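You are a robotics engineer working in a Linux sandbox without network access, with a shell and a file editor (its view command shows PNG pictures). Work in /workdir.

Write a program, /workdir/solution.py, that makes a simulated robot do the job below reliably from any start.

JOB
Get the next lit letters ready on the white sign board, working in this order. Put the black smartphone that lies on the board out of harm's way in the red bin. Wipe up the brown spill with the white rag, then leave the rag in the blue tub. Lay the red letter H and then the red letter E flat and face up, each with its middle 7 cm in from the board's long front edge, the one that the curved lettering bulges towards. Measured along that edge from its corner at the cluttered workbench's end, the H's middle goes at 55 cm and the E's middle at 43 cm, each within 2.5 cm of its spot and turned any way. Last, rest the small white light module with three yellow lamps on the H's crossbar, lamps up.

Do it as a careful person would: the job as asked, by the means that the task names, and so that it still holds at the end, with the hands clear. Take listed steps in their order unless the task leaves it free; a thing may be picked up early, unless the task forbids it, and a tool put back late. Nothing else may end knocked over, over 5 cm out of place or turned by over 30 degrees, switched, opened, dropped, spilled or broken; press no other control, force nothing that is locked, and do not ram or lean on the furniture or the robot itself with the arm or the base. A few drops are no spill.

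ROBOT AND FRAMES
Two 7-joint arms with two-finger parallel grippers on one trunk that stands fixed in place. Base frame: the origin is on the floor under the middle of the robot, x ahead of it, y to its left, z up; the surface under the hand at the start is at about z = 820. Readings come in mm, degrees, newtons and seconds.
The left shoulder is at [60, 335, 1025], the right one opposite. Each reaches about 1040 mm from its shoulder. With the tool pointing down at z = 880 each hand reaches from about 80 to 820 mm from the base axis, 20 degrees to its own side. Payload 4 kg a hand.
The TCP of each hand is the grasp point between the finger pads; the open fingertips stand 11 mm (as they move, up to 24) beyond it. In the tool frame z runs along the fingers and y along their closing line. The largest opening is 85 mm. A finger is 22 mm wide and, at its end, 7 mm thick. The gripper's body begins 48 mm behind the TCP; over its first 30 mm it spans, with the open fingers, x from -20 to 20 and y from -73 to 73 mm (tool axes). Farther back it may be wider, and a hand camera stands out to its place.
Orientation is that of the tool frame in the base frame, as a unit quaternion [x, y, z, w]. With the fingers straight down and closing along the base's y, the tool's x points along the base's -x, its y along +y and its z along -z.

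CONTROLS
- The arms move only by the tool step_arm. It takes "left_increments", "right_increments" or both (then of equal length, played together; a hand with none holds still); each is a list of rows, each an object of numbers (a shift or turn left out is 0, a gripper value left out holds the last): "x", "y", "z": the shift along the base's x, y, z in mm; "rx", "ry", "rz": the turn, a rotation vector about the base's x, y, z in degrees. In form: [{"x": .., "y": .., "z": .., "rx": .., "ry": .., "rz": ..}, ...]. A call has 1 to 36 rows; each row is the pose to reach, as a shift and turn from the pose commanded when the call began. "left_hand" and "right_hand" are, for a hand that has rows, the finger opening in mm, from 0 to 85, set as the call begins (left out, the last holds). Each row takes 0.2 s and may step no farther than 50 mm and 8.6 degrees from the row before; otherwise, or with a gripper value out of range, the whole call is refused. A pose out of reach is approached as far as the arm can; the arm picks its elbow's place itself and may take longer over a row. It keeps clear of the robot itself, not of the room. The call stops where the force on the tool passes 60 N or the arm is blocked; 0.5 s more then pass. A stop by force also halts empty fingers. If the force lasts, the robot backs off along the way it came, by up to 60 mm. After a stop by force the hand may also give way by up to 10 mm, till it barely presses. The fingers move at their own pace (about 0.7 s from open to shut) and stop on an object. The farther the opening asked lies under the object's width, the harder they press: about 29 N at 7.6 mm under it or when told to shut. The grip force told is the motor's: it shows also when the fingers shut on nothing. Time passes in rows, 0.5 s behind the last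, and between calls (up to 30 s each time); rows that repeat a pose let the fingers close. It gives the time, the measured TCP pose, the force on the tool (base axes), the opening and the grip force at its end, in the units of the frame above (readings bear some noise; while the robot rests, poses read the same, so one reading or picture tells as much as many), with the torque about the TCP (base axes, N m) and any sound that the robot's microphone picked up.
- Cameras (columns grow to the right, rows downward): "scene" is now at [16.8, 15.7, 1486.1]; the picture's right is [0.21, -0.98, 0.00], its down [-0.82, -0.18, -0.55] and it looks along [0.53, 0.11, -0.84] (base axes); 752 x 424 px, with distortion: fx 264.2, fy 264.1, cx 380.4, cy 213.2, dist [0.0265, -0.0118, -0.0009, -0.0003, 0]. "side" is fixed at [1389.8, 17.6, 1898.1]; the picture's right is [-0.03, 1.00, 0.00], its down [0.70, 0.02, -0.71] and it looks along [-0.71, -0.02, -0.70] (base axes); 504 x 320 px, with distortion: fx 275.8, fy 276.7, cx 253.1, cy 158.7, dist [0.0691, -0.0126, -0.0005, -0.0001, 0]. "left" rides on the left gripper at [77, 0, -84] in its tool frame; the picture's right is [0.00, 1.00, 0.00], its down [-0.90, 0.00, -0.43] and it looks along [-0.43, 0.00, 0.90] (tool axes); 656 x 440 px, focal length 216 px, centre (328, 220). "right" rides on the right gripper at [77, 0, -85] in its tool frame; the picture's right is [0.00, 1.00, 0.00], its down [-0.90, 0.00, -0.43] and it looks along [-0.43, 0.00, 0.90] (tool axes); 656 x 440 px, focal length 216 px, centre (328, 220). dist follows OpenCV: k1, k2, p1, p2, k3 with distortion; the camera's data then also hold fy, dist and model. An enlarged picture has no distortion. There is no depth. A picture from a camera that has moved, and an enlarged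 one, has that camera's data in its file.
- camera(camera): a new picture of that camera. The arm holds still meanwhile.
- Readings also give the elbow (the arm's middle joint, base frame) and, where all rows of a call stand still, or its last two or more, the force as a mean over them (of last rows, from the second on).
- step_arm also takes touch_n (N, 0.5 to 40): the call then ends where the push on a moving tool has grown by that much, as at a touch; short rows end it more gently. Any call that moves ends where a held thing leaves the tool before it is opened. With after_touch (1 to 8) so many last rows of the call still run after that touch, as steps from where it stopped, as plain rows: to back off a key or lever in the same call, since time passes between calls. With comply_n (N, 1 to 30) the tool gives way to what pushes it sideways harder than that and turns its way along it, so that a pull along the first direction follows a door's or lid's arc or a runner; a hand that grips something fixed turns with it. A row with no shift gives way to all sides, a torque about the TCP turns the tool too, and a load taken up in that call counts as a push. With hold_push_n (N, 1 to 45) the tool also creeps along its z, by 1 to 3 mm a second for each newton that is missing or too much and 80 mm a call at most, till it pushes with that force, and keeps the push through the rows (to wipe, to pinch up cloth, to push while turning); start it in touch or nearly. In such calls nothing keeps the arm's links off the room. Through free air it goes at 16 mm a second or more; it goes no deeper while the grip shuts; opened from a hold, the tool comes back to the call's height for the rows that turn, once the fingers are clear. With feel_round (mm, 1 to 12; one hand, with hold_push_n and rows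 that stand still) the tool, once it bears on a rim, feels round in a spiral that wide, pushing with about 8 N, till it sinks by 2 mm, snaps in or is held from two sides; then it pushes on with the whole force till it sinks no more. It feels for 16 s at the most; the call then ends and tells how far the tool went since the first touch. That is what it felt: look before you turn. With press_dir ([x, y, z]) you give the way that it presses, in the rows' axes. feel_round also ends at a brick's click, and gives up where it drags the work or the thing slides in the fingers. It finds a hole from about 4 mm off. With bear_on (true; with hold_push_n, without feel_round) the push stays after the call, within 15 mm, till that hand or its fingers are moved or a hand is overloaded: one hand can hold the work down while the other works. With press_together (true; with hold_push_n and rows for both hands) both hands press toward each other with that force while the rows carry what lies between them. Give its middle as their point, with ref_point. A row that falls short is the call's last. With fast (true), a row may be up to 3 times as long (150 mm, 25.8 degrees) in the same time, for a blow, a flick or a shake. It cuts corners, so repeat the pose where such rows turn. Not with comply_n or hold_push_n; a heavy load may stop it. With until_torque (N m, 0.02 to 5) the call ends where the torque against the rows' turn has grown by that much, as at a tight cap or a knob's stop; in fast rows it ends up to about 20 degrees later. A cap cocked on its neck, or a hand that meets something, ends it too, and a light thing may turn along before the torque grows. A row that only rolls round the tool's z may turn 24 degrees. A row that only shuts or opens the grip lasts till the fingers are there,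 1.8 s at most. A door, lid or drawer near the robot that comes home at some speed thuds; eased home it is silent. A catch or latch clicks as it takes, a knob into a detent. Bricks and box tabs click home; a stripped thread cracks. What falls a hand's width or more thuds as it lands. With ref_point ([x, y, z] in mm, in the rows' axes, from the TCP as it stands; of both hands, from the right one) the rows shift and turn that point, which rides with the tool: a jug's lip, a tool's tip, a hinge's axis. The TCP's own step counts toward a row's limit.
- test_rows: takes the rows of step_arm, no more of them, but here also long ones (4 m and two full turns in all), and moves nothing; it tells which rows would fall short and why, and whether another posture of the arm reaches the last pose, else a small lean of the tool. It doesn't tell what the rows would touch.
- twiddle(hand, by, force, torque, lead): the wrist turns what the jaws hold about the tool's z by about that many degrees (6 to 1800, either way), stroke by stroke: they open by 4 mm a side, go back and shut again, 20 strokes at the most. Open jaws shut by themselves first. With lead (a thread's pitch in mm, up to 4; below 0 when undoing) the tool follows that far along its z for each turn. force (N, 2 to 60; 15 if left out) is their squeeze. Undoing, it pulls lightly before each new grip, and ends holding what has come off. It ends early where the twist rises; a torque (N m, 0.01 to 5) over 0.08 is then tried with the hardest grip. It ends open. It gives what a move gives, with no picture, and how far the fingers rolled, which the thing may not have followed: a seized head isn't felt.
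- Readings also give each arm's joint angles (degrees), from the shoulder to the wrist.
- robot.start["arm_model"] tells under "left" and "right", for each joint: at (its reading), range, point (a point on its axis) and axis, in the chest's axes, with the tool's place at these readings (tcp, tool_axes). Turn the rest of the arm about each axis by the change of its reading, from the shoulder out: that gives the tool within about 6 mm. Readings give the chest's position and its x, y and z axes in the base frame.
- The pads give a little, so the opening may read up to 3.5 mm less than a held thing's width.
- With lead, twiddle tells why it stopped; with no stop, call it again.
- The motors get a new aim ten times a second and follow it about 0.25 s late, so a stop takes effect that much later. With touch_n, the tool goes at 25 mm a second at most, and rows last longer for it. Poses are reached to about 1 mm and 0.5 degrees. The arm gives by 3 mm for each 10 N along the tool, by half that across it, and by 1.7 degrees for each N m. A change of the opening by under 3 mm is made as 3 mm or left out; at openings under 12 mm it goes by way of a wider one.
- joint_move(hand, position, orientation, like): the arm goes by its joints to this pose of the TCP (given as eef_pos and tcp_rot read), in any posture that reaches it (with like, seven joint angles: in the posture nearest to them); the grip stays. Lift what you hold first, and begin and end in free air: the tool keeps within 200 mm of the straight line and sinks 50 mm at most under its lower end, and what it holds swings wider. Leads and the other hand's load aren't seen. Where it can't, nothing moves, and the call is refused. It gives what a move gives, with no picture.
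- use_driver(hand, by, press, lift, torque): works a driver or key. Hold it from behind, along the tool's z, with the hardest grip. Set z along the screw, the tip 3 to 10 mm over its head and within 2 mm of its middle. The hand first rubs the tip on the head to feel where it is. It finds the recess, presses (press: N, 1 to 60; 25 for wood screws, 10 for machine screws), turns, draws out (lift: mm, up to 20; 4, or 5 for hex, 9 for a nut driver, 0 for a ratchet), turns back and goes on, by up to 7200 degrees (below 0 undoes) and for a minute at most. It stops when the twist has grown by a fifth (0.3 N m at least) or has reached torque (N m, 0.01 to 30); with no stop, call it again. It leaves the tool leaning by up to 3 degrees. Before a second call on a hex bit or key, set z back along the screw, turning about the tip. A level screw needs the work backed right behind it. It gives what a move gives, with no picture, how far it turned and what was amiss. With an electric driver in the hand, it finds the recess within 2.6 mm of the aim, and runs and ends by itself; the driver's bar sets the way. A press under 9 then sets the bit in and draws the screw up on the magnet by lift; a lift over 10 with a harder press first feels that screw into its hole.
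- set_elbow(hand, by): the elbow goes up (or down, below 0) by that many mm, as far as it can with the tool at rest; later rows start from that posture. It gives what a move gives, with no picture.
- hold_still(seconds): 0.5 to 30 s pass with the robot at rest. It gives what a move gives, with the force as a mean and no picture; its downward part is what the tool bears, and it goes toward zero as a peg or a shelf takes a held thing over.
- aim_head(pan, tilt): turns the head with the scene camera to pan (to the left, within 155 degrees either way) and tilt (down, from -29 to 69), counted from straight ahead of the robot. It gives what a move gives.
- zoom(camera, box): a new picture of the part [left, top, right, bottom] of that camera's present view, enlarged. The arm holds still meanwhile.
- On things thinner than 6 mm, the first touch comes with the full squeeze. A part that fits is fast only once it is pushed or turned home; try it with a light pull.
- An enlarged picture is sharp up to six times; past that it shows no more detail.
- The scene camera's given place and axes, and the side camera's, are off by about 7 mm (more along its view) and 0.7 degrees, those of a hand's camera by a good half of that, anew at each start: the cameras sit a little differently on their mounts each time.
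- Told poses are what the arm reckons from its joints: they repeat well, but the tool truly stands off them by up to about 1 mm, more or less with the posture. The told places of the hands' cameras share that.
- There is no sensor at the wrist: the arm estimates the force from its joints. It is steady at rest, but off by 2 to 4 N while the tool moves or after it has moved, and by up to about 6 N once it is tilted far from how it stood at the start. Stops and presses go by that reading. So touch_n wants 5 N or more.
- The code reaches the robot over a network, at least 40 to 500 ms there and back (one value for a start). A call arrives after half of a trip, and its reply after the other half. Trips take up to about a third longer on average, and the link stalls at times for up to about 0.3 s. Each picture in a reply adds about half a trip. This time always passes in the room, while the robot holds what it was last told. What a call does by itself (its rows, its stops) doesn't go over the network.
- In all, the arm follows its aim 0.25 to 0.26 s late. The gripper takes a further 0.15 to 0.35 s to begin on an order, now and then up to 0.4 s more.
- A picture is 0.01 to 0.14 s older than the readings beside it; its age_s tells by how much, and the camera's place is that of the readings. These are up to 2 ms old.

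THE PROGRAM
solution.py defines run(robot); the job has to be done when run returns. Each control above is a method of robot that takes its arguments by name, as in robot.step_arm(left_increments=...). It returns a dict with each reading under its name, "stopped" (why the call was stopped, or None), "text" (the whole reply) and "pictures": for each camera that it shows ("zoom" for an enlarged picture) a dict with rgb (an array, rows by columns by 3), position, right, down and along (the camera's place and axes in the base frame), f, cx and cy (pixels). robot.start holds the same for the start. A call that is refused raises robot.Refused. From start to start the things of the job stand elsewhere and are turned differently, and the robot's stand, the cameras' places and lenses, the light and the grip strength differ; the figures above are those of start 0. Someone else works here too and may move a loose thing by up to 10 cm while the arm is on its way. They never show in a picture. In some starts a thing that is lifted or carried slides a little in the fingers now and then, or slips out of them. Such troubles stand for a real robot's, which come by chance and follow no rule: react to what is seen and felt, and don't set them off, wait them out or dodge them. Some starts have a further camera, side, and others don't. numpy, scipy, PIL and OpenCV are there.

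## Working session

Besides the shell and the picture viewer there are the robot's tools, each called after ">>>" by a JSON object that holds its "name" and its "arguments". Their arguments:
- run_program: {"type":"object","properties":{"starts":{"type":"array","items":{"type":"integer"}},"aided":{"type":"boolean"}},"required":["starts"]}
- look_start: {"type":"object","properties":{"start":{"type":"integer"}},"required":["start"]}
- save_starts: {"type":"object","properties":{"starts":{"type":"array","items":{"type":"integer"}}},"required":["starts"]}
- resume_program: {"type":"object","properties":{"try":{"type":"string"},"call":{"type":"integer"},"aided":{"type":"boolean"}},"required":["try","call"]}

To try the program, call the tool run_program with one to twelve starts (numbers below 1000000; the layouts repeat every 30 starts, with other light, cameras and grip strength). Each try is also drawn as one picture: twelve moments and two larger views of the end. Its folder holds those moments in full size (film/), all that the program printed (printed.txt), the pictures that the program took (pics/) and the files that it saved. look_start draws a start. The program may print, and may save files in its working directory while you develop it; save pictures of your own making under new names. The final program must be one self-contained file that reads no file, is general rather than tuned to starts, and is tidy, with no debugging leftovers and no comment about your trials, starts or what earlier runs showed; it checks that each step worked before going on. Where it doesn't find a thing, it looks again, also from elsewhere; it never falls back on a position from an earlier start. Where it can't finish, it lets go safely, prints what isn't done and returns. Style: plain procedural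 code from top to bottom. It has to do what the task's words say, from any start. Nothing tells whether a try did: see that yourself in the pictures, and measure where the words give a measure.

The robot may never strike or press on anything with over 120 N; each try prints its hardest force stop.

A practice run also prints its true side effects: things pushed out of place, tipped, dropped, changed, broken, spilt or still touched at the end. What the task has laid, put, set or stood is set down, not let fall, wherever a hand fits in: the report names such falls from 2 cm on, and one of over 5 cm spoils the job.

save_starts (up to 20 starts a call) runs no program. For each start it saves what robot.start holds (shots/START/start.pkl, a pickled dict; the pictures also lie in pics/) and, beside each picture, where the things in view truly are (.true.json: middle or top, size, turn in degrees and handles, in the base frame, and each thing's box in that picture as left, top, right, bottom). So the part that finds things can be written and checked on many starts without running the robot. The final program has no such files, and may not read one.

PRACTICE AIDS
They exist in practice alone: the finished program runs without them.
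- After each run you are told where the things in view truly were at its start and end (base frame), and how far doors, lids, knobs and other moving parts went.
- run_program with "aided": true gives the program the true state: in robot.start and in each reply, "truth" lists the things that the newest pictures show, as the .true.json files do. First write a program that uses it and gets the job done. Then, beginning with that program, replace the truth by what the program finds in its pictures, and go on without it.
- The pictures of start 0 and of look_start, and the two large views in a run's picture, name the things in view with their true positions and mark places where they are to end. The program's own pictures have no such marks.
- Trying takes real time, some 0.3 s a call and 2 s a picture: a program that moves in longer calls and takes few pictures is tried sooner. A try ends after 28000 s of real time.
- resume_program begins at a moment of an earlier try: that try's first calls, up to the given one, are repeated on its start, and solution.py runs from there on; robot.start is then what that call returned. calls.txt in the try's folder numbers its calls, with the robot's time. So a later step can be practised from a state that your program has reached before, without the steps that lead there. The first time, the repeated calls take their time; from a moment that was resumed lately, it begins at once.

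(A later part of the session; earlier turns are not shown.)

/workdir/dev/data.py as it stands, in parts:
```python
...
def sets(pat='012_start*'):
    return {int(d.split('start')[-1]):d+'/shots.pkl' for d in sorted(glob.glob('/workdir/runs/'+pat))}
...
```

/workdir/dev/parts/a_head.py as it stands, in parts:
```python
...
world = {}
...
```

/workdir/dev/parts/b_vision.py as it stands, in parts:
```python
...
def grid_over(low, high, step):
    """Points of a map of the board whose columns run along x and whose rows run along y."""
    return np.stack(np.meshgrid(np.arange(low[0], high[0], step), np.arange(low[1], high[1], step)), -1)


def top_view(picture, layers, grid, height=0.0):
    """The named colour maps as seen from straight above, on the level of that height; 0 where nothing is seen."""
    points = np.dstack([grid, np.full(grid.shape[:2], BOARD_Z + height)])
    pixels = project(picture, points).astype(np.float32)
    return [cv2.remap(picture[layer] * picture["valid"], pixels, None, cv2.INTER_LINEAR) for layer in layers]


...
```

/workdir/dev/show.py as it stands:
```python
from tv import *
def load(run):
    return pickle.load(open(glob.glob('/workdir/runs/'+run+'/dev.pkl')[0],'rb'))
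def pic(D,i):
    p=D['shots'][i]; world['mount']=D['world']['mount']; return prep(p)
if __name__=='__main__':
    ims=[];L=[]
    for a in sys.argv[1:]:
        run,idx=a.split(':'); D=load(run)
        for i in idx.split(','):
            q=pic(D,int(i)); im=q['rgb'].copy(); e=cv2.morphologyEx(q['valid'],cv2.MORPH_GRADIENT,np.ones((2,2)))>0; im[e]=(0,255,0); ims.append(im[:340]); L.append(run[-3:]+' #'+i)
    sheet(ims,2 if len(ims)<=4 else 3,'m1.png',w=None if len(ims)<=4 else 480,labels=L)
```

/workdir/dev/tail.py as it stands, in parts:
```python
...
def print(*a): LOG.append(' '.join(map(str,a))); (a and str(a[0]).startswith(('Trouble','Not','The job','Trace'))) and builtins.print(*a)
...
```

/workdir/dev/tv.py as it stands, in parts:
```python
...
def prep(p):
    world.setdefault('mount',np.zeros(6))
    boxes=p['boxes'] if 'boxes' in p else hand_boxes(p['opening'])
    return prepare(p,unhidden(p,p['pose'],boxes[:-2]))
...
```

View /workdir/dev/m1.png

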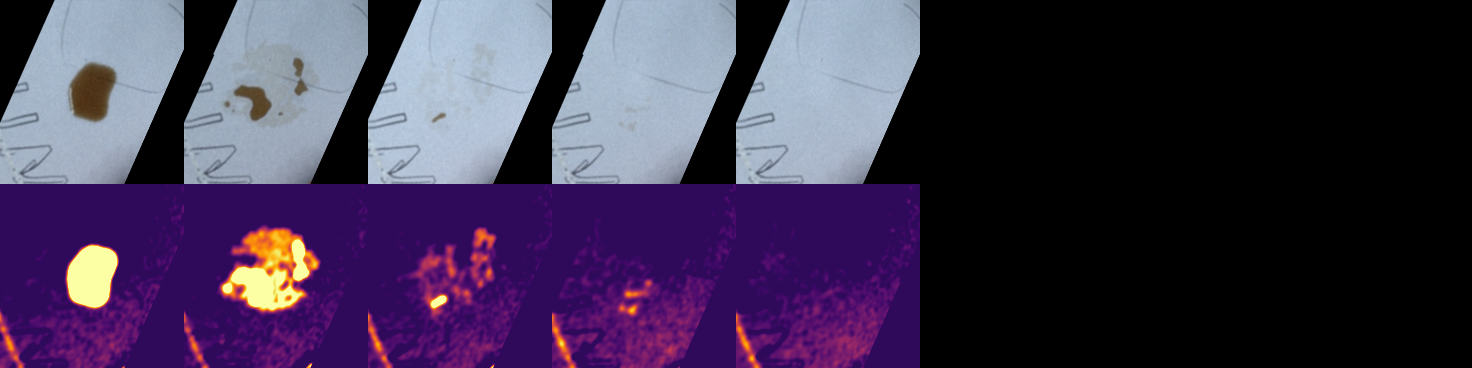

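```bash
cd /workdir/dev; cat > t4.py <<'EOF'
from show import *
def share(q,tub):
    g=grid_over(tub[:2]-60,tub[:2]+60,2.0); l,v=top_view(q,('light','valid'),g,15); m=np.linalg.norm(g-tub[:2],axis=2)<48
    return [round(float((l[m]>t).mean()),2) for t in (.25,.3,.35,.4,.5)], np.round(np.percentile(l[m],[50,95]),2)
D=load('018*334'); print('rag',share(pic(D,20),D['shots'][20]['at']['tub'])); print('empty',share(pic(D,18),D['shots'][20]['at']['tub']))
S=sets()
for n in S:
    world['mount']=np.zeros(6); p=get(S[n])[6]; t=[t for t in p['truth'] if 'tub' in t['name']][0]
    print(n,share(prep(p),np.array(t['centre'])))
EOF
python3 t4.py
```

```text
rag ([0.65, 0.63, 0.61, 0.57, 0.42], array([0.44, 0.88]))
empty ([0.07, 0.0, 0.0, 0.0, 0.0], array([0.2 , 0.25]))
240 ([0.0, 0.0, 0.0, 0.0, 0.0], array([0.2 , 0.23]))
242 ([0.1, 0.0, 0.0, 0.0, 0.0], array([0.22, 0.26]))
244 ([0.28, 0.02, 0.0, 0.0, 0.0], array([0.22, 0.29]))
247 ([0.0, 0.0, 0.0, 0.0, 0.0], array([0.2 , 0.23]))
250 ([0.0, 0.0, 0.0, 0.0, 0.0], array([0.2 , 0.24]))
252 ([0.29, 0.03, 0.0, 0.0, 0.0], array([0.22, 0.29]))
255 ([0.03, 0.0, 0.0, 0.0, 0.0], array([0.2 , 0.25]))
256 ([0.02, 0.0, 0.0, 0.0, 0.0], array([0.2 , 0.24]))
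257 ([0.01, 0.0, 0.0, 0.0, 0.0], array([0.2 , 0.24]))
260 ([0.35, 0.09, 0.0, 0.0, 0.0], array([0.23, 0.31]))
262 ([0.12, 0.0, 0.0, 0.0, 0.0], array([0.22, 0.26]))
269 ([0.0, 0.0, 0.0, 0.0, 0.0], array([0.2 , 0.23]))
```

```bash
cd /workdir/dev; cat build.py; cat parts/a_head.py; cat parts/b_vision.py
```

```text
import sys,glob
src=''.join(open(f).read() for f in sorted(glob.glob('/workdir/dev/parts/[a-e]_*.py')))
if len(sys.argv)>1 and sys.argv[1]=='dev':
    src+='\n'+open('/workdir/dev/tail.py').read()+'\n'+'\n'.join(sys.argv[2:])+'\n'
else:
    src=''.join(l for l in src.splitlines(True) if '#DEV' not in l)
open('/workdir/solution.py','w').write(src)
print(len(src.splitlines()),'lines')
"""Tidy the sign board and lay out the letters H and E and the light module, with the left arm and its camera.

Lengths are in mm and angles in degrees, in the base frame.
A place is (x, y, yaw) on the board. A pose of the tool is (x, y, z, yaw, pitch, roll): yaw is the heading of the
camera's side of the hand, and with pitch and roll 0 the fingers point straight down.
A step that goes wrong raises RuntimeError; the hand is then freed and the step is tried anew.
"""
from collections import namedtuple
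from functools import cache

import cv2
import numpy as np
from scipy.optimize import least_squares
from scipy.spatial import cKDTree
from scipy.spatial.transform import Rotation

BOARD_Z = 820.0
BOARD_SIZE = (1400.0, 950.0)
SPOTS = {"H": (550.0, 70.0), "E": (430.0, 70.0)}

SHOULDER = np.array([60.0, 335.0, 1025.0])
WRIST_TO_TCP = 309.5
WRIST_REACH = (250.0, 729.0)
CLEARANCE = 15.0
RIGHT_HAND_ASIDE = (400, -560, 1200)
SURVEY = [(330, 720, 1090, 90, 10, 0), (430, 540, 1090, 75, 5, 0), (540, 520, 1180, 20, 35, 0),
          (520, 350, 1120, 0, 10, 0), (330, 320, 1000, 0, 0, 0), (380, 300, 1060, -90, 0, 0),
          (330, -60, 1150, -100, 30, 0)]

# Each thing is a set of upright blocks: middle x, y, half length, half width, corner radius, bottom, top.
# Its x axis runs along its long side. "marks" are the blocks that bear its colour, if not all do; "foot" scales the
# outline at the board; "turns" is the period of the outline; "least" is the merit from which it counts as seen;
# "hover" gives the heights from which it is looked at as the hand comes down on it.
SHAPES = {
    "phone": dict(colour="black", turns=180, foot=1.0, least=0.65, leeway=5, hover=(130, 30),
                  blocks=[(0, 0, 77, 37, 11, 1, 9)], marks=[(0, 0, 74.5, 35.5, 11, 1, 9)]),
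    "tub": dict(colour="blue", turns=10, foot=0.8, least=0.5, leeway=12, blocks=[(0, 0, 69, 69, 69, 0, 47)]),
    "bin": dict(colour="red", turns=360, spin=45, foot=0.955, least=0.6, leeway=9, hover=(50,), blocks=[
        (0, 0, 115, 74, 3, 0, 4), (113, 0, 2, 74, 0, 0, 68), (-113, 0, 2, 74, 0, 0, 125), (-105, 0, 6, 70, 0, 100, 110),
        (0, 72, 115, 2, 0, 0, 125), (0, -72, 115, 2, 0, 0, 125), (113, 69, 2, 5, 0, 0, 125),
        (113, -69, 2, 5, 0, 0, 125)]),
    "H": dict(colour="red", turns=180, foot=1.0, least=0.65, leeway=4, hover=(85, 25), blocks=[
        (0, 25, 50, 10, 0, 0, 10), (0, -25, 50, 10, 0, 0, 10), (0, 0, 10, 35, 0, 0, 10)]),
    "E": dict(colour="red", turns=360, foot=1.0, least=0.72, leeway=4, hover=(85, 25), blocks=[
        (0, 22, 50, 10.5, 0, 0, 10), (40, 0, 10, 32.5, 0, 0, 10), (-40, 0, 10, 32.5, 0, 0, 10),
        (0, 4.5, 10, 28, 0, 0, 10)]),
    "module": dict(colour="yellow", turns=180, foot=1.0, least=0.27, leeway=4, hover=(70, 25), blocks=[(0, 0, 22, 7.5, 0, 0, 5)],
                   marks=[(x, 0, 4, 4, 4, 5, 6) for x in (-13, 0, 13)]),
    "rag": dict(colour="cloth", turns=10, foot=1.0, least=0.45, leeway=15, hover=(125, 50), blocks=[(0, 0, 50, 50, 50, 0, 25)],
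                marks=[(0, 0, 52, 52, 52, 5, 12)]),
}

# Where the fingertips take a thing, in its own axes: the tool's yaw and pitch there, the width between the fingers,
# how far they open beforehand, and how much less sure this hold is than the best one.
Grip = namedtuple("Grip", "x y z yaw width opening drawback pitch", defaults=(0, 0))
GRIPS = {
    "phone": [Grip(-3, 0, 0, 0, 74, 85)],
    "bin": [Grip(x, y, 103, 0, 4, 30, abs(x) / 40) for x in (-70, -35, 0, 35, 70) for y in (-72, 72)],
    "H": [Grip(0, 0, 0, 0, 70, 85), Grip(0, 0, 0, 90, 20, 44, 3)]
    + [Grip(x, y, 0, 0, 20, 36, 6) for x in (-28, 28) for y in (-25, 25)],
    "E": [Grip(0, 4.5, 0, 0, 56, 76), Grip(0, -8, 0, 90, 20, 33, 3), Grip(40, -10, 0, 90, 20, 33, 6),
          Grip(-40, -10, 0, 90, 20, 33, 6)],
    "module": [Grip(0, 0, 0, 0, 15, 36), Grip(0, 0, 0, 90, 44, 62, 4)],
    "rag": [Grip(0, 0, 0, yaw, 7, 60) for yaw in range(0, 180, 30)],
}

world = {}


# ---------------------------------------------------------------- geometry

def unit(angle):
    return np.array([np.cos(np.radians(angle)), np.sin(np.radians(angle))])


def heading(vector):
    return np.degrees(np.arctan2(vector[1], vector[0]))


def wrap(angle, period=360):
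    return (angle + period / 2) % period - period / 2


def turned(xy, angle):
    c, s = unit(angle)
    return np.asarray(xy, float) @ np.array([[c, s], [-s, c]])


def apart(a, b):
    return np.hypot(a[0] - b[0], a[1] - b[1])


def ramp(value, low, high):
    return np.clip((value - low) / (high - low), 0, 1)


def height_of(name):
    return max(block[6] for block in SHAPES[name]["blocks"])


def hull_points(name, block):
    """Points round the bottom and the top of one block of a thing, in the thing's own axes."""
    x, y, half_x, half_y, radius, bottom, top = block
    angles = np.radians(np.arange(7.5, 360, 15) if radius > 3 else np.arange(45, 360, 90))
    out = np.stack([np.cos(angles), np.sin(angles)], 1)
    ring = (x, y) + np.sign(out) * (half_x - radius, half_y - radius) + radius * out
    scales = np.interp([bottom, top], [0, height_of(name)], [SHAPES[name]["foot"], 1])
    return np.vstack([np.c_[ring * s, np.full(len(ring), BOARD_Z + z)] for s, z in zip(scales, (bottom, top))])


def placed(points, place):
    return np.c_[turned(points[:, :2], place[2]) + place[:2], points[:, 2:]]


def top_points(name, place):
    """Points all over the upper faces of a thing that stands at that place."""
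    points = []
    for x, y, half_x, half_y, radius, _, top in SHAPES[name]["blocks"]:
        lines = [np.linspace(-half, half, int(half / 3) + 2) for half in (half_x, half_y)]
        face = np.stack(np.meshgrid(*lines), -1).reshape(-1, 2)
        beyond = np.maximum(np.abs(face) - (half_x - radius, half_y - radius), 0)
        face = face[np.linalg.norm(beyond, axis=1) <= radius + 1]
        points.append(np.c_[face + (x, y), np.full(len(face), BOARD_Z + top)])
    return placed(np.vstack(points), place)


def room_from(points, others):
    """How far each point lies from the nearest of the others, as seen from above."""
    return cKDTree(others[:, :2]).query(np.asarray(points)[..., :2])[0]


def bearing(xy):
    return heading(xy[:2] - SHOULDER[:2])


def attitude(pose):
    return Rotation.from_euler("ZYX", [pose[3], -pose[4], 180 + pose[5]], degrees=True)


def pose_of(position, rotation):
    yaw, pitch, roll = rotation.as_euler("ZYX", degrees=True)
    return np.array([*position, yaw, -pitch, wrap(roll - 180)])


def raised(pose, by):
    return pose + (0, 0, by, 0, 0, 0)


def leaning(pose, pivot=0.0):
    """The pose, tilted about a point that far behind the TCP by just as much as the arm needs, and that angle."""
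    angles = np.array(sorted(np.arange(-20, 50, 0.5), key=abs))
    tilts = Rotation.from_rotvec(np.outer(angles, [*unit(bearing(pose) - 90), 0]), degrees=True)
    fingers = attitude(pose).apply([0, 0, 1])
    positions = pose[:3] + pivot * (tilts.apply(fingers) - fingers)
    stretch = np.linalg.norm(positions - WRIST_TO_TCP * tilts.apply(fingers) - SHOULDER, axis=1)
    for i in np.nonzero((stretch > WRIST_REACH[0]) & (stretch < WRIST_REACH[1]))[0]:
        return pose_of(positions[i], tilts[i] * attitude(pose)), abs(angles[i])
    return pose, np.inf


# ---------------------------------------------------------------- the hand

def tool_pose():
    return pose_of(world["now"]["left_eef_pos"], Rotation.from_quat(world["now"]["left_tcp_rot"]))


def tip(opening):
    """How far the fingertips stand beyond the TCP."""
    return np.interp(opening, (0, 15, 30, 50, 60, 74, 85), (24, 24.4, 23.8, 21.2, 19, 15.2, 11))


def grip_pose(place, grip, level=0.0):
    """The pose at which the fingers hold a thing that lies at that place, that high above the board."""
    z = BOARD_Z + level + grip.z + 11 * abs(unit(grip.pitch)[1])
    pose = np.array([*(place[:2] + turned((grip.x, grip.y), place[2])), z, place[2] + grip.yaw, grip.pitch, 0])
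    pose[:3] -= attitude(pose).apply([0, 0, tip(grip.width)])
    return pose


def hand_boxes(opening):
    """Boxes (low and high corner, in the tool's axes) round the fingers, their links, knuckles, camera and wrist."""
    half, end, wide = opening / 2, tip(opening), 63 + opening / 8.5
    return np.array([[(-11, half, -40), (11, half + 7, end)], [(-11, -half - 7, -40), (11, -half, end)],
                     [(-14, half, -40), (14, half + 26, end - 34)], [(-14, -half - 26, -40), (14, -half, end - 34)],
                     [(-20, -wide, -90), (20, wide, -35)], [(35, -22, -150), (106, 22, -75)],
                     [(-65, -45, -310), (45, 45, -100)]])


def load_box(name, grip):
    """A box in the tool's axes round a thing that is held with that grip."""
    if name == "rag":
        return np.array([[(-50, -50, 10), (50, 50, 65)]])
    pose = grip_pose(np.zeros(3), grip)
    points = np.vstack([hull_points(name, block) for block in SHAPES[name]["blocks"]])
    points = attitude(pose).inv().apply(points - pose[:3])
    return np.array([[points.min(0), points.max(0)]])


def present_boxes():
    hand = hand_boxes(world["now"]["left_opening"])
    return np.vstack([load_box(*world["held"]), hand]) if world["held"] else hand


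def obstacles(*but):
    """Points on the tops of the clutter and of all things but the named ones."""
    return np.vstack([world["clutter"]] + [top_points(name, at) for name, at in world["at"].items() if name not in but])


def gap(pose, boxes, points):
    """The least distance between boxes that ride on the tool and the points."""
    points = points[np.abs(points[:, :2] - pose[:2]).max(1) < 200]
    local = attitude(pose).inv().apply(points - pose[:3]) if len(points) else points
    outside = np.maximum(boxes[:, :1] - local, local - boxes[:, 1:])
    return np.linalg.norm(np.maximum(outside, 0), axis=2).min(initial=50)

# ---------------------------------------------------------------- pictures

def unhidden(picture, pose, boxes):
    """The part of a hand camera picture that the boxes, which ride on the tool, do not hide."""
    valid = np.ones(picture["rgb"].shape[:2], np.uint8)
    for box in boxes:
        corners = attitude(pose).apply(np.stack(np.meshgrid(*box.T), -1).reshape(-1, 3)) + pose[:3]
        cv2.fillConvexPoly(valid, cv2.convexHull(project(picture, corners).astype(np.int32)), 0)
    valid[320:] = 0
    return cv2.erode(valid, np.ones((15, 15))).astype(np.float32)


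def prepare(picture, valid):
    """Split a hand camera picture into soft colour maps, judged against the white of the board."""
    rgb = picture["rgb"].astype(np.float32)
    clear = rgb[valid > 0]
    lightness = clear.min(1)
    white = np.median(clear[lightness > 0.6 * np.percentile(lightness, 90)], axis=0)
    r, g, b = np.moveaxis(cv2.GaussianBlur(rgb, (0, 0), 0.8) / white.astype(np.float32) + 0.04, 2, 0)
    redness, warmth = np.log(r / g), np.log((r + g) / (2 * b))
    brown = ramp(np.log(g / b), 0.2, 0.35) * ramp(redness, 0.08, 0.16)
    red = ramp(redness, 0.2, 0.45) * (1 - brown)
    blue = ramp(cv2.GaussianBlur(warmth, (0, 0), 1.5), -0.05, -0.12) * ramp(g, 0.7, 0.5)
    solid = np.maximum(ramp(g, 0.55, 0.35), red)
    tint = cv2.GaussianBlur(np.clip(warmth, -0.06, 0.12) * (1 - solid) * valid, (0, 0), 1.5)
    coarse = cv2.resize((128 + 1000 * tint[:250]).astype(np.uint8), None, fx=0.1, fy=0.1, interpolation=cv2.INTER_AREA)
    backdrop = cv2.medianBlur(cv2.copyMakeBorder(coarse, 15, 34, 15, 15, cv2.BORDER_REFLECT), 31)[15:-15, 15:-15]
    tint -= (cv2.resize(backdrop.astype(np.float32), tint.shape[::-1]) - 127.5) / 1000
    return dict(
        picture, valid=valid, solid=solid, red=red, brown=brown, blue=blue, warmth=warmth, light=g, tint=tint,
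        black=cv2.morphologyEx(solid, cv2.MORPH_CLOSE, np.ones((5, 5))),
        yellow=ramp(warmth, 0.1, 0.3) * ramp(redness, 0.2, 0.1) * (1 - solid),
        cloth=ramp(tint, 0.01, 0.03) * (1 - solid))


def camera_of(picture, mount=None):
    """Place and axes (right, down, along as columns) of the camera, with the error of its mount taken out."""
    mount = world["mount"] if mount is None else mount
    axes = np.array([picture["right"], picture["down"], picture["along"]], float).T
    return picture["position"] + axes @ mount[:3], axes @ Rotation.from_rotvec(mount[3:], degrees=True).as_matrix()


def project(picture, points):
    position, axes = camera_of(picture)
    seen = (points - position) @ axes
    pixels = picture["f"] * seen[..., :2] / np.maximum(seen[..., 2:], 1e-3) + (picture["cx"], picture["cy"]) - 0.5
    return np.clip(pixels, -1e4, 1e4)


def on_board(picture, pixels, mount=None):
    position, axes = camera_of(picture, mount)
    rays = np.c_[(pixels + 0.5 - (picture["cx"], picture["cy"])) / picture["f"], np.ones(len(pixels))] @ axes.T
    return (position + rays * (BOARD_Z - position[2]) / rays[:, 2:])[:, :2]


def grid_over(low, high, step):
    """Points of a map of the board whose columns run along x and whose rows run along y."""
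    return np.stack(np.meshgrid(np.arange(low[0], high[0], step), np.arange(low[1], high[1], step)), -1)


def top_view(picture, layers, grid, height=0.0):
    """The named colour maps as seen from straight above, on the level of that height; 0 where nothing is seen."""
    points = np.dstack([grid, np.full(grid.shape[:2], BOARD_Z + height)])
    pixels = project(picture, points).astype(np.float32)
    return [cv2.remap(picture[layer] * picture["valid"], pixels, None, cv2.INTER_LINEAR) for layer in layers]


def fused_view(pictures, layer, grid, height=0.0):
    """The mean of a colour map over several pictures, in which the nearer ones count more, and where it is known."""
    total, weights = 0, 0
    for picture in pictures:
        colour, valid = top_view(picture, (layer, "valid"), grid, height)
        position = camera_of(picture)[0]
        weight = (((grid - position[:2]) ** 2).sum(2) / 1e5 + (position[2] - BOARD_Z) ** 2 / 1e5) ** -2
        total, weights = total + weight * colour, weights + weight * valid
    return (total / np.maximum(weights, 1e-9)).astype(np.float32), weights > 0


def match_lettering(first, second, step, reach):
    """Pairs of grid indices at which two top views show the same bit of lettering."""
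    (image_a, mask_a), (image_b, mask_b) = first, second
    corners = cv2.goodFeaturesToTrack(image_a, 60, 0.05, 14, mask=mask_a & mask_b, blockSize=15)
    half, search = 16, int(reach / step)
    wide = half + search
    pairs = []
    for u, v in [] if corners is None else corners[:, 0].astype(int):
        if min(u, v) < wide or v + wide >= image_a.shape[0] or u + wide >= image_a.shape[1]:
            continue
        score = cv2.matchTemplate(image_b[v - wide:v + wide + 1, u - wide:u + wide + 1],
                                  image_a[v - half:v + half + 1, u - half:u + half + 1], cv2.TM_CCOEFF_NORMED)
        _, best, _, (c, r) = cv2.minMaxLoc(score)
        if best > 0.7 and 0 < min(c, r) and max(c, r) < 2 * search:
            before, after = np.array([score[r, c - 1], score[r - 1, c]]), np.array([score[r, c + 1], score[r + 1, c]])
            fine = 0.5 * (before - after) / (before + after - 2 * best - 1e-9)
            pairs.append([(u, v), np.array([u + c, v + r]) - search + fine])
    return np.array(pairs, float).reshape(-1, 2, 2)


def calibrate(pictures):
    """Find how the camera truly sits on the hand: the lettering must lie at the same place in all pictures."""
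    step, low = 1.25, np.array([100.0, -300.0])
    grid = grid_over(low, (1000, 1000), step)
    world["mount"] = np.zeros(6)
    for reach in (20, 5):
        views = []
        for picture in pictures:
            paper = cv2.morphologyEx(1 - picture["solid"], cv2.MORPH_CLOSE, np.ones((5, 5))) > 0.5
            flat = cv2.erode((paper & (np.abs(cv2.blur(picture["warmth"], (7, 7))) < 0.05)).astype(np.float32), None)
            ink, usable = top_view(dict(picture, flat=flat), ("light", "flat"), grid)
            position = camera_of(picture)[0]
            usable = (usable > 0.9) & (np.linalg.norm(grid - position[:2], axis=2) < 1.2 * (position[2] - BOARD_Z))
            ink = (ink / (cv2.GaussianBlur(ink, (0, 0), 4) + 0.01) - 1) * usable
            views.append((cv2.GaussianBlur(ink, (0, 0), 1.2), cv2.erode(usable.astype(np.uint8), np.ones((25, 25)))))
        matches = []
        for i, first in enumerate(pictures):
            for j, second in enumerate(pictures[:i]):
                pairs = low + step * match_lettering(views[i], views[j], step, reach)
                level = np.full(len(pairs), BOARD_Z)
                matches.append((first, project(first, np.c_[pairs[:, 0], level]),
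                                second, project(second, np.c_[pairs[:, 1], level])))

        def misfit(mount):
            gaps = [(on_board(a, at_a, mount) - on_board(b, at_b, mount)).ravel() for a, at_a, b, at_b in matches]
            return np.concatenate(gaps + [mount / (10, 10, 16, 1.2, 1.2, 1.2)])

        result = least_squares(misfit, world["mount"], loss="soft_l1" if reach > 5 else "cauchy", f_scale=0.5)
        world["mount"] = result.x
        world["dbg"] = (views, matches, result)  #DEV
    return len(result.fun) > 60 and np.median(np.abs(result.fun)) < 1.0


def straight_line(points):
    """A point and the direction of the line on which most of the points lie, and how many these are."""
    count = len(points)
    best = np.zeros(count, bool)
    for i in range(0, count - count // 4, 3):
        across = turned(points[i + count // 4] - points[i], 90)
        near = np.abs((points - points[i]) @ across) < 2.5 * np.linalg.norm(across)
        best = near if near.sum() > best.sum() else best
    if best.sum() < 2:
        return np.zeros(2), np.zeros(2), 0
    middle = points[best].mean(0)
    return middle, np.linalg.svd(points[best] - middle, full_matrices=False)[2][0], best.sum()


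def find_board(pictures):
    """The corner of the board at the workbench's end and the heading of its front edge from there, or None."""
    grid = grid_over((20, -650), (500, 700), 1.5)
    light, known = fused_view(pictures, "light", grid)
    white = cv2.morphologyEx((light > 0.6).astype(np.uint8), cv2.MORPH_OPEN, np.ones((9, 9)))
    _, labels, stats, _ = cv2.connectedComponentsWithStats(white)
    if len(stats) < 2:
        return None
    board = labels == 1 + np.argmax(stats[1:, cv2.CC_STAT_AREA])
    rows, columns = np.nonzero(board.any(1))[0], board.argmax(1)
    rows = rows[known[rows, np.maximum(columns[rows] - 5, 0)]]
    front, along, on_front = straight_line(grid[rows, columns[rows]])
    columns, rows = np.nonzero(board.any(0))[0], board.argmax(0)
    columns = columns[known[np.maximum(rows[columns] - 5, 0), columns]]
    along = along * np.sign(along[1])
    side = grid[rows[columns], columns]
    depth = (side - front) @ turned(along, -90)
    end, inward, on_end = straight_line(side[(depth > 8) & (depth < 150)])
    if on_front < 200 or on_end < 40 or abs(inward @ along) > 0.5:
        return None
    run = np.linalg.solve(np.c_[along, inward], end - front)[0]
    return np.array([*(front + run * along), heading(along)])


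def board_point(along, inward):
    corner = world["board"]
    return corner[:2] + turned((along, -inward), corner[2])


def within_board(xy, margin=0.0):
    corner = world["board"]
    along, outward = np.moveaxis(turned(xy - corner[:2], -corner[2]), -1, 0)
    return (along > margin) & (along < BOARD_SIZE[0]) & (-outward > margin) & (-outward < BOARD_SIZE[1] - margin)


# ---------------------------------------------------------------- finding things

@cache
def looks_of(name):
    return [hull_points(name, block) for block in SHAPES[name].get("marks", SHAPES[name]["blocks"])]


def size_of(name):
    return np.abs(np.vstack(looks_of(name))[:, :2]).max()


def draw(outlines, low, step, shape):
    image = np.zeros(shape, np.uint8)
    for outline in outlines:
        corners = cv2.convexHull(np.round((outline - low) / step * 16).astype(np.int32))
        cv2.fillConvexPoly(image, corners, 255, cv2.LINE_AA, 4)
    return image.astype(np.float32) / 255


def shadows(parts, place, eye):
    """The outlines on the board's level that a thing's parts hide from the eye."""
    points = [placed(part, place) - eye for part in parts]
    return [eye[:2] + p[:, :2] * (BOARD_Z - eye[2]) / np.minimum(p[:, 2:], -20) for p in points]


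def ring_round(image, width):
    """A band round a drawn shape, with a thin gap that allows for blur."""
    distance = cv2.distanceTransform((image < 0.5).astype(np.uint8), cv2.DIST_L2, 3)
    return ((distance > 0.3 * width) & (distance <= 1.3 * width)).astype(np.float32)


def rough_places(name, pictures, low, high):
    """The few places in that region at which the thing's outline best fits its colour."""
    parts, size = looks_of(name), size_of(name)
    step = max(size / 15, 1.5)
    grid = grid_over(low, high, step)
    colour, _ = fused_view(pictures, SHAPES[name]["colour"], grid, parts[0][-1, 2] - BOARD_Z)
    half = int(1.6 * size / step)
    best, best_yaw = np.full(colour.shape, -1.0), np.zeros(colour.shape)
    for yaw in range(0, SHAPES[name]["turns"], 10):
        inside = draw([turned(part[:, :2], yaw) for part in parts], -half * step, step, (2 * half + 1,) * 2)
        ring = ring_round(inside, 2.5)
        score = cv2.filter2D(colour, -1, inside / inside.sum() - ring / ring.sum(), borderType=cv2.BORDER_CONSTANT)
        best_yaw[score > best] = yaw
        best = np.maximum(best, score)
    best[~within_board(grid, -10)] = -1
    places = []
    while len(places) < 3 and best.max() > 0.15:
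        peak = np.unravel_index(best.argmax(), best.shape)
        places.append(np.array([*grid[peak], best_yaw[peak]]))
        best[np.linalg.norm(grid - grid[peak], axis=2) < size] = -1
    return places


def views_of(name, pictures, place, least_seen):
    """Top views round a thing from the three pictures that show it best."""
    parts, size = looks_of(name), size_of(name)
    views = []
    for picture in pictures:
        eye = camera_of(picture)[0]
        outlines = shadows(parts, place, eye)
        low, high = np.vstack(outlines).min(0) - 0.7 * size, np.vstack(outlines).max(0) + 0.7 * size
        step = (high - low).max() / 200
        layers = (SHAPES[name]["colour"], "solid", "valid")
        colour, solid, valid = top_view(picture, layers, grid_over(low, high, step))
        inside = draw(outlines, low, step, valid.shape)
        seen = (inside * valid).sum() / inside.sum()
        if seen > least_seen:
            bare = valid - np.maximum(solid, colour)
            views.append(dict(weight=seen ** 4 / np.linalg.norm(eye - [*place[:2], BOARD_Z]) ** 2, eye=eye, low=low,
                              step=step, colour=colour, valid=valid,
                              gain=cv2.GaussianBlur(colour - bare, (0, 0), 1.5) / inside.sum()))
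    return sorted(views, key=lambda view: -view["weight"])[:3]


def outline_in(view, name, place):
    return draw(shadows(looks_of(name), place, view["eye"]), view["low"], view["step"], view["valid"].shape)


def merit_at(name, views, place):
    """How much more of its colour there is within a thing's outline at that place than round it."""
    merits = []
    for view in views:
        inside = outline_in(view, name, place)
        areas = (inside, ring_round(inside, size_of(name) / 7 / view["step"]))
        shares = [(area * view["colour"]).sum() / max((area * view["valid"]).sum(), 1) for area in areas]
        merits.append(shares[0] - shares[1])
    return np.average(merits, weights=[view["weight"] for view in views]) if views else 0.0


def fit_place(name, views, guess, spins=(0,)):
    """Shift and turn a thing, from the guess on, till its outline covers its colour in the views."""
    size = size_of(name)
    moves = np.vstack([np.eye(3), -np.eye(3)]) * (1, 1, 60 / size * (SHAPES[name]["turns"] > 10))
    moves = moves[moves.any(1)]
    ends = []
    for spin in spins:
        place, stride = guess + (0, 0, spin), size / 12
        while stride > 0.15:
            trials = [place, *(place + stride * moves)]
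            covers = [sum(view["weight"] * (outline_in(view, name, at) * view["gain"]).sum() for view in views)
                      for at in trials]
            place = trials[np.argmax(covers)]
            stride /= 1 if np.argmax(covers) else 2
        ends.append((max(covers), place))
    return max(ends, key=lambda end: end[0])[1]


def find(name, pictures, near=None, within=150.0):
    """The place of a thing in these pictures (anywhere on the board, or near a point), or None."""
    low, high = np.array([50, -300]), np.array([1150, 1150])
    if near is not None:
        low, high = np.maximum(near[:2] - within, low), np.minimum(near[:2] + within, high)
    spins = range(0, SHAPES[name]["turns"], SHAPES[name].get("spin", 180))
    best, most = None, SHAPES[name]["least"]
    world["merits"] = []  #DEV
    for place in rough_places(name, pictures, low, high):
        for _ in range(2):
            views = views_of(name, pictures, place, 0.5)
            place = fit_place(name, views, place, spins)
        merit = merit_at(name, views, place)
        world["merits"] = sorted(world["merits"] + [round(float(merit), 2)])[::-1]  #DEV
        if merit > most:
            best, most = place, merit
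    return best


def header_ahead(picture, place):
    """Whether the phone's top end, which has the coloured header on its screen, lies ahead along its x axis."""
    band = grid_over((54, -25), (68, 25), 2.0)
    ends = [top_view(picture, ("red", "valid"), turned(band, place[2] + turn) + place[:2], 9) for turn in (0, 180)]
    ahead, behind = [red.sum() / valid.sum() if valid.mean() > 0.3 else 0.3 for red, valid in ends]
    return ahead >= behind


def find_spill(pictures):
    """Points all over the largest brown patch on the board, or None."""
    grid = grid_over((100, -300), (1000, 1000), 2.0)
    brown = (fused_view(pictures, "brown", grid)[0] > 0.5) & within_board(grid, 10)
    brown = cv2.morphologyEx(brown.astype(np.uint8), cv2.MORPH_OPEN, np.ones((3, 3)))
    _, labels, stats, _ = cv2.connectedComponentsWithStats(brown)
    if len(stats) < 2 or stats[1:, cv2.CC_STAT_AREA].max() < 50:
        return None
    return grid[labels == 1 + np.argmax(stats[1:, cv2.CC_STAT_AREA])]


def find_clutter(pictures):
    """Points over whatever else lies on the board: there no picture shows its plain white."""
    grid = grid_over((100, -300), (1150, 1150), 4.0)
    plain, known = np.zeros(grid.shape[:2], bool), np.zeros(grid.shape[:2], bool)
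    for picture in pictures:
        bare = (np.abs(cv2.GaussianBlur(picture["warmth"], (0, 0), 1.5)) < 0.06) & (picture["solid"] < 0.5)
        bare, red, valid = top_view(dict(picture, bare=bare.astype(np.float32)), ("bare", "red", "valid"), grid)
        eye = camera_of(picture)[0]
        near = (valid > 0.99) & (red < 0.2) & (np.linalg.norm(grid - eye[:2], axis=2) < 1.6 * (eye[2] - BOARD_Z))
        plain, known = plain | near & (bare > 0.5), known | near
    covered = cv2.morphologyEx((known & ~plain).astype(np.uint8), cv2.MORPH_OPEN, np.ones((3, 3)))
    points = grid[(covered > 0) & within_board(grid, 10)]
    things = np.vstack([world["spill"]] + [top_points(name, at)[:, :2] for name, at in world["at"].items()])
    points = points[room_from(points, things) > 15]
    return np.c_[points, np.full(len(points), BOARD_Z + 15)]
```

```bash
cd /workdir/dev; cat parts/c_arm.py; cat parts/d_plan.py
```

```text
# ---------------------------------------------------------------- moving the arm

def check_hold():
    """Notice that the thing in the hand is gone."""
    if world["held"] and world["now"]["left_opening"] < world["held"][1].width - 5.5:
        name, world["held"] = world["held"][0], None
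        raise RuntimeError(f"the {name} is no longer in the fingers")


def send(robot, poses, **options):
    """Play tool poses as rows, in as few calls as the limits allow; gives whether a touch ended them."""
    while poses:
        base, rows = tool_pose(), []
        for pose in poses[:36]:
            turn = (attitude(pose) * attitude(base).inv()).as_rotvec(degrees=True)
            if np.linalg.norm(turn) > 165:
                break
            rows.append(dict(zip(("x", "y", "z", "rx", "ry", "rz"), map(float, [*(pose[:3] - base[:3]), *turn]))))
        poses = poses[len(rows):]
        now = world["now"] = robot.step_arm(left_increments=rows, **options)
        if "left the tool" in (now["stopped"] or ""):
            world["now"] = robot.hold_still(seconds=1)
        check_hold()
        if "as much as was asked" in (now["stopped"] or ""):
            return True
        if now["stopped"] or "out of reach" in now["text"]:
            raise RuntimeError(f"the arm fell short ({now['stopped'] or 'out of reach'})")
    return False


def way_between(start, end, step):
    """Poses on the way round the shoulder, close enough for rows; the wrist takes the turn that does not wind it up."""
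    ends = np.array([[apart(pose, SHOULDER), bearing(pose), pose[2], wrap(pose[3] - bearing(pose)), *pose[4:]]
                     for pose in (start, end)])
    change = ends[1] - ends[0]
    length = np.linalg.norm([change[0], np.radians(change[1]) * ends[:, 0].max(), change[2]])
    count = int(max(length / step, np.linalg.norm([change[1] + change[3], *change[4:]]) / 7.5)) + 1
    while True:
        poses = [leaning(np.array([*(SHOULDER[:2] + radius * unit(angle)), z, angle + twist, pitch, roll]))[0]
                 for radius, angle, z, twist, pitch, roll in np.linspace(*ends, count + 1)[1:]]
        turns = [(attitude(a) * attitude(b).inv()).magnitude() for a, b in zip([start] + poses, poses)]
        if np.degrees(max(turns)) < 8 or count > 100:
            return poses
        count += 1 + count // 4


def travel(robot, *goals, step=35.0, **options):
    """Go through these poses; gives whether a touch ended the move."""
    poses = [tool_pose()]
    for goal in goals:
        poses += way_between(poses[-1], leaning(goal)[0], step)
    return send(robot, poses[1:], **options)


def go(robot, goal, **options):
    """Go to a pose: up as far as the hand and its load need to pass over everything, across, and down."""
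    here, goal = tool_pose(), leaning(goal)[0]
    boxes, points = present_boxes(), obstacles(*(world["held"] or ())[:1])
    if "left_hand" in options:
        boxes = np.vstack([boxes, hand_boxes(options["left_hand"])])
    if world["held"]:
        boxes[0, 0, 2] = -130
    lowest = max(here[2], goal[2])
    for height in np.arange(lowest, max(lowest, 1060) + 1, 8):
        ends = [leaning(raised(pose, height - pose[2]))[0] for pose in (here, goal)]
        if all(gap(pose, boxes, points) > CLEARANCE for pose in way_between(*ends, 20)):
            break
    rise = [raised(here, 4), ends[0]] if height > here[2] + 4 else []
    travel(robot, *rise, *ends[1:] * int(height > goal[2] + 4), goal, **options)


def set_fingers(robot, opening):
    world["now"] = robot.step_arm(left_increments=[{}], left_hand=float(opening))


def feel_down(robot, *goals, **options):
    """Go down slowly through these poses till the hand or its load touches something."""
    if not travel(robot, *goals, step=4.5, touch_n=7, **options):
        raise RuntimeError("the hand touched nothing on its way down")


def get_ready(robot):
    """Put the right hand aside and bring the left one, elbow up, to the first view."""
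    shift = np.array(RIGHT_HAND_ASIDE, float) - world["now"]["right_eef_pos"]
    shares = np.linspace(0, 1, int(np.linalg.norm(shift) / 45) + 2)[1:]
    world["now"] = robot.step_arm(right_increments=[dict(zip("xyz", map(float, shift * share))) for share in shares])
    view = np.array(SURVEY[0], float)
    elbow_up = np.array([-bearing(view), 10, 0, 85, 0, 85, bearing(view) - view[3]])
    world["now"] = robot.joint_move(hand="left", position=view[:3].tolist(),
                                    orientation=attitude(view).as_quat().tolist(), like=elbow_up.tolist())
    return apart(tool_pose(), view) < 20


# ---------------------------------------------------------------- looking

def take_picture(robot):
    picture = robot.camera(camera="left")["pictures"]["left"]
    return prepare(picture, unhidden(picture, tool_pose(), present_boxes()[:-2]))


def view_of(xy, height, turn=0.0):
    """A pose from which the camera, that high above the board, sees the point in the free part of its picture."""
    for pitch in range(0, 45, 5):
        pose = np.array([xy[0], xy[1], BOARD_Z, bearing(xy) + turn, pitch, 0.0])
        pose[:3] -= attitude(pose).apply([77 + height / 9 if world["held"] else 55, 0, height / unit(pitch)[0] - 84])
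        if leaning(pose)[1] == 0:
            return pose
    return np.array([*(xy[:2] - 30 * unit(bearing(xy) + turn)), BOARD_Z + height - 84, bearing(xy) + turn, 0, 0])


def survey(robot):
    """Pictures of the whole board, each time from somewhat other places."""
    offset = (-1) ** world["surveys"] * min(world["surveys"], 2) * np.array([12, 20, 8, 15, 0, 0.0])
    world["surveys"] += 1
    pictures = []
    for view in SURVEY:
        go(robot, view + offset, **open_hand())
        pictures.append(take_picture(robot))
    return pictures


def level_of(name, place):
    """How high above the board a thing lies at that place: the module may rest on a letter."""
    letters = [top_points(letter, world["at"][letter]) for letter in SPOTS if letter in world["at"]]
    return height_of("H") if name == "module" and letters and room_from(place, np.vstack(letters)) < 5 else 0


def lowered(picture, level):
    """The picture as if the board lay that much higher."""
    return dict(picture, position=picture["position"] - np.array([0, 0, level]))


def note(name, pictures, within=150.0):
    """Find a thing near its last known place (anywhere, if it has none) and note where it is; gives whether it is seen."""
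    place = find(name, pictures, world["at"].get(name), within)
    if place is None:
        return False
    nearest = min(pictures, key=lambda picture: apart(picture["position"], place))
    if name == "phone" and not header_ahead(nearest, place):
        place[2] += 180
    if level_of(name, place):
        place = fit_place(name, views_of(name, [lowered(nearest, level_of(name, place))], place, 0.5), place)
    world["at"][name] = place
    return True


def has_moved(name, picture):
    """Whether this picture, which may show only a part of a thing, tells that it is not where it was last seen."""
    known = world["at"][name]
    views = views_of(name, [lowered(picture, level_of(name, known))], known, 0.08)
    place = fit_place(name, views, known)
    before, after = merit_at(name, views, known), merit_at(name, views, place)
    print("  moved?", name, np.round(place - known, 1), round(before, 2), round(after, 2))  #DEV
    shifted = apart(place, known) > SHAPES[name]["leeway"] and after > before + 0.08
    return bool(views) and (shifted or after < 0.7 * SHAPES[name]["least"])


def locate(robot, name):
    """Look for a thing where it was last, then from higher up and other sides, then all over; gives the last picture."""
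    for rise, turn in ((0, 0), (80, 60), (80, -60), (0, 0)):
        go(robot, view_of(world["at"][name], 190 + 1.5 * height_of(name) + rise, turn), **open_hand())
        picture = take_picture(robot)
        if note(name, [picture], 150 + rise):
            return picture
        if turn < 0 and not note(name, survey(robot), 900):
            break
    raise RuntimeError(f"the {name} is nowhere to be seen")


def open_hand():
    return {} if world["held"] else dict(left_hand=85.0)


def look_round(robot):
    """Find the board, the things of the job, the spill and the clutter; gives whether all are found."""
    pictures = survey(robot)
    calibrated = calibrate(pictures)
    world["board"] = find_board(pictures)
    print("calibrated", calibrated, np.round(world["mount"], 1), world["board"])  #DEV
    if not calibrated or world["board"] is None:
        return False
    for name in SHAPES:
        note(name, pictures)
    world["spill"] = find_spill(pictures)
    if world["spill"] is None or len(world["at"]) < len(SHAPES):
        return False
    world["clutter"] = find_clutter(pictures)
    return True


# ---------------------------------------------------------------- planning

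def twist_cost(pose):
    """The wrist likes to keep the camera on the far side of the hand."""
    twist = abs(wrap(pose[3] - bearing(pose)))
    return twist / 100 + max(twist - 100, 0) / 8 if twist < 150 else np.inf


def best_grip(name, places, pitch_wanted=0.0):
    """The surest grip that the arm can reach, with room for the hand, at each of these places; or None."""
    points, low = obstacles(name), SHAPES[name]["hover"][-1]
    pitches = range(-45, 46, 5) if name == "bin" else range(-20, 21, 2)
    best, least = None, np.inf
    for grip in GRIPS[name]:
        for flip in (0, 180):
            for pitch in sorted(pitches, key=lambda pitch: abs(pitch - pitch_wanted)):
                option = grip._replace(yaw=grip.yaw + flip, pitch=pitch)
                poses = [grip_pose(place, option) for place in places]
                cost = grip.drawback + 0.4 * abs(pitch - pitch_wanted) + twist_cost(poses[0])
                cost += 3 * world["missed"].count((name, grip.x, grip.y, grip.width))
                if cost >= least or any(leaning(raised(pose, rise))[1] for pose in poses for rise in (-6, 12)):
                    continue
                room = min(min(gap(pose, hand_boxes(grip.opening), points),
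                               gap(raised(pose, low), hand_boxes(85), points)) for pose in poses)
                cost += 2 * max(7 - room, 0)
                if room > 1.5 and cost < least:
                    best, least = option, cost
    return best


def best_resting_place(xy, yaws, level):
    """The place at that point, with one of these yaws, at which the held thing is best set down."""
    name, grip = world["held"]
    boxes = np.vstack([load_box(name, grip), hand_boxes(grip.opening)])
    points = obstacles(name, *["H"] * (level > 0))
    options = []
    for yaw in yaws:
        place = np.array([xy[0], xy[1], yaw])
        pose, lean = leaning(grip_pose(place, grip, level), -tip(grip.width))
        options.append((lean + twist_cost(pose) + 2 * max(12 - gap(pose, boxes, points), 0), yaw))
    return np.array([xy[0], xy[1], min(options)[1]])


def way_into_bin(place, grip):
    """Poses from above a bin at that place down to its floor, with room for the phone and the camera; or None."""
    walls = top_points("bin", place)
    walls = walls[walls[:, 2] > BOARD_Z + 20]
    boxes = np.vstack([load_box("phone", grip), hand_boxes(grip.width)[-2:]])
    boxes[0, 0, 2] = -130
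    options = []
    for turn in (0, 180):
        for shift in range(-32, 33, 8):
            inside = np.array([*(place[:2] + shift * unit(place[2])), place[2] + turn - grip.yaw])
            way, leans = zip(*[leaning(grip_pose(inside, grip, level), 55) for level in (155, 120, 85, 45, 4)])
            if max(leans) <= 17 and leans[-1] <= 10:
                room = min(gap(pose, boxes, walls) for pose in way[1:])
                cost = leans[0] / 2 + leans[-1] + twist_cost(way[-1]) + max(20 - room, 0) / 2
                options.append((cost if room > 8 else np.inf, len(options), way))
    cost, _, way = min(options, default=(np.inf, 0, None))
    return way if cost < np.inf else None


def nearer_bin_place():
    """A place to which the bin can be slid over free board, and where the hand can reach down into it; or None."""
    home = world["at"]["bin"]
    others = np.vstack([obstacles("bin")[:, :2], world["spill"]])
    footprint = top_points("bin", home)[:, :2]
    least = min(room_from(others, footprint).min() - 1, 15)
    for distance in range(30, 300, 15):
        for angle in sorted(range(-75, 76, 15), key=abs):
            shift = -distance * unit(bearing(home) + angle)
            place = home + (*shift, 0)
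            swept = np.vstack([footprint[::3] + share * shift for share in np.linspace(0, 1, 2 + distance // 100)])
            farther = place + (*(15 * unit(bearing(place))), 0)
            if room_from(others, swept).min() > least and way_into_bin(farther, GRIPS["phone"][0]):
                return place
    return None


def free_spot(name):
    """The nearest point in easy reach at which a thing is out of the way of the others, the spill and the spots."""
    points = grid_over((100, -100), (700, 900), 15.0).reshape(-1, 2)
    spots = np.array([board_point(*spot) for spot in SPOTS.values()])
    size = np.abs(top_points(name, np.zeros(3))[:, :2]).max()
    room = np.min([room_from(points, obstacles(name)) - 35, room_from(points, world["spill"]) - 100,
                   room_from(points, spots) - 90], axis=0) - size
    radius = np.linalg.norm(points - SHOULDER[:2], axis=1)
    cost = np.linalg.norm(points - world["at"][name][:2], axis=1) + 20 * np.maximum(-room, 0)
    return points[np.argmin(np.where(within_board(points, size + 20) & (radius > 230) & (radius < 620), cost, np.inf))]
```

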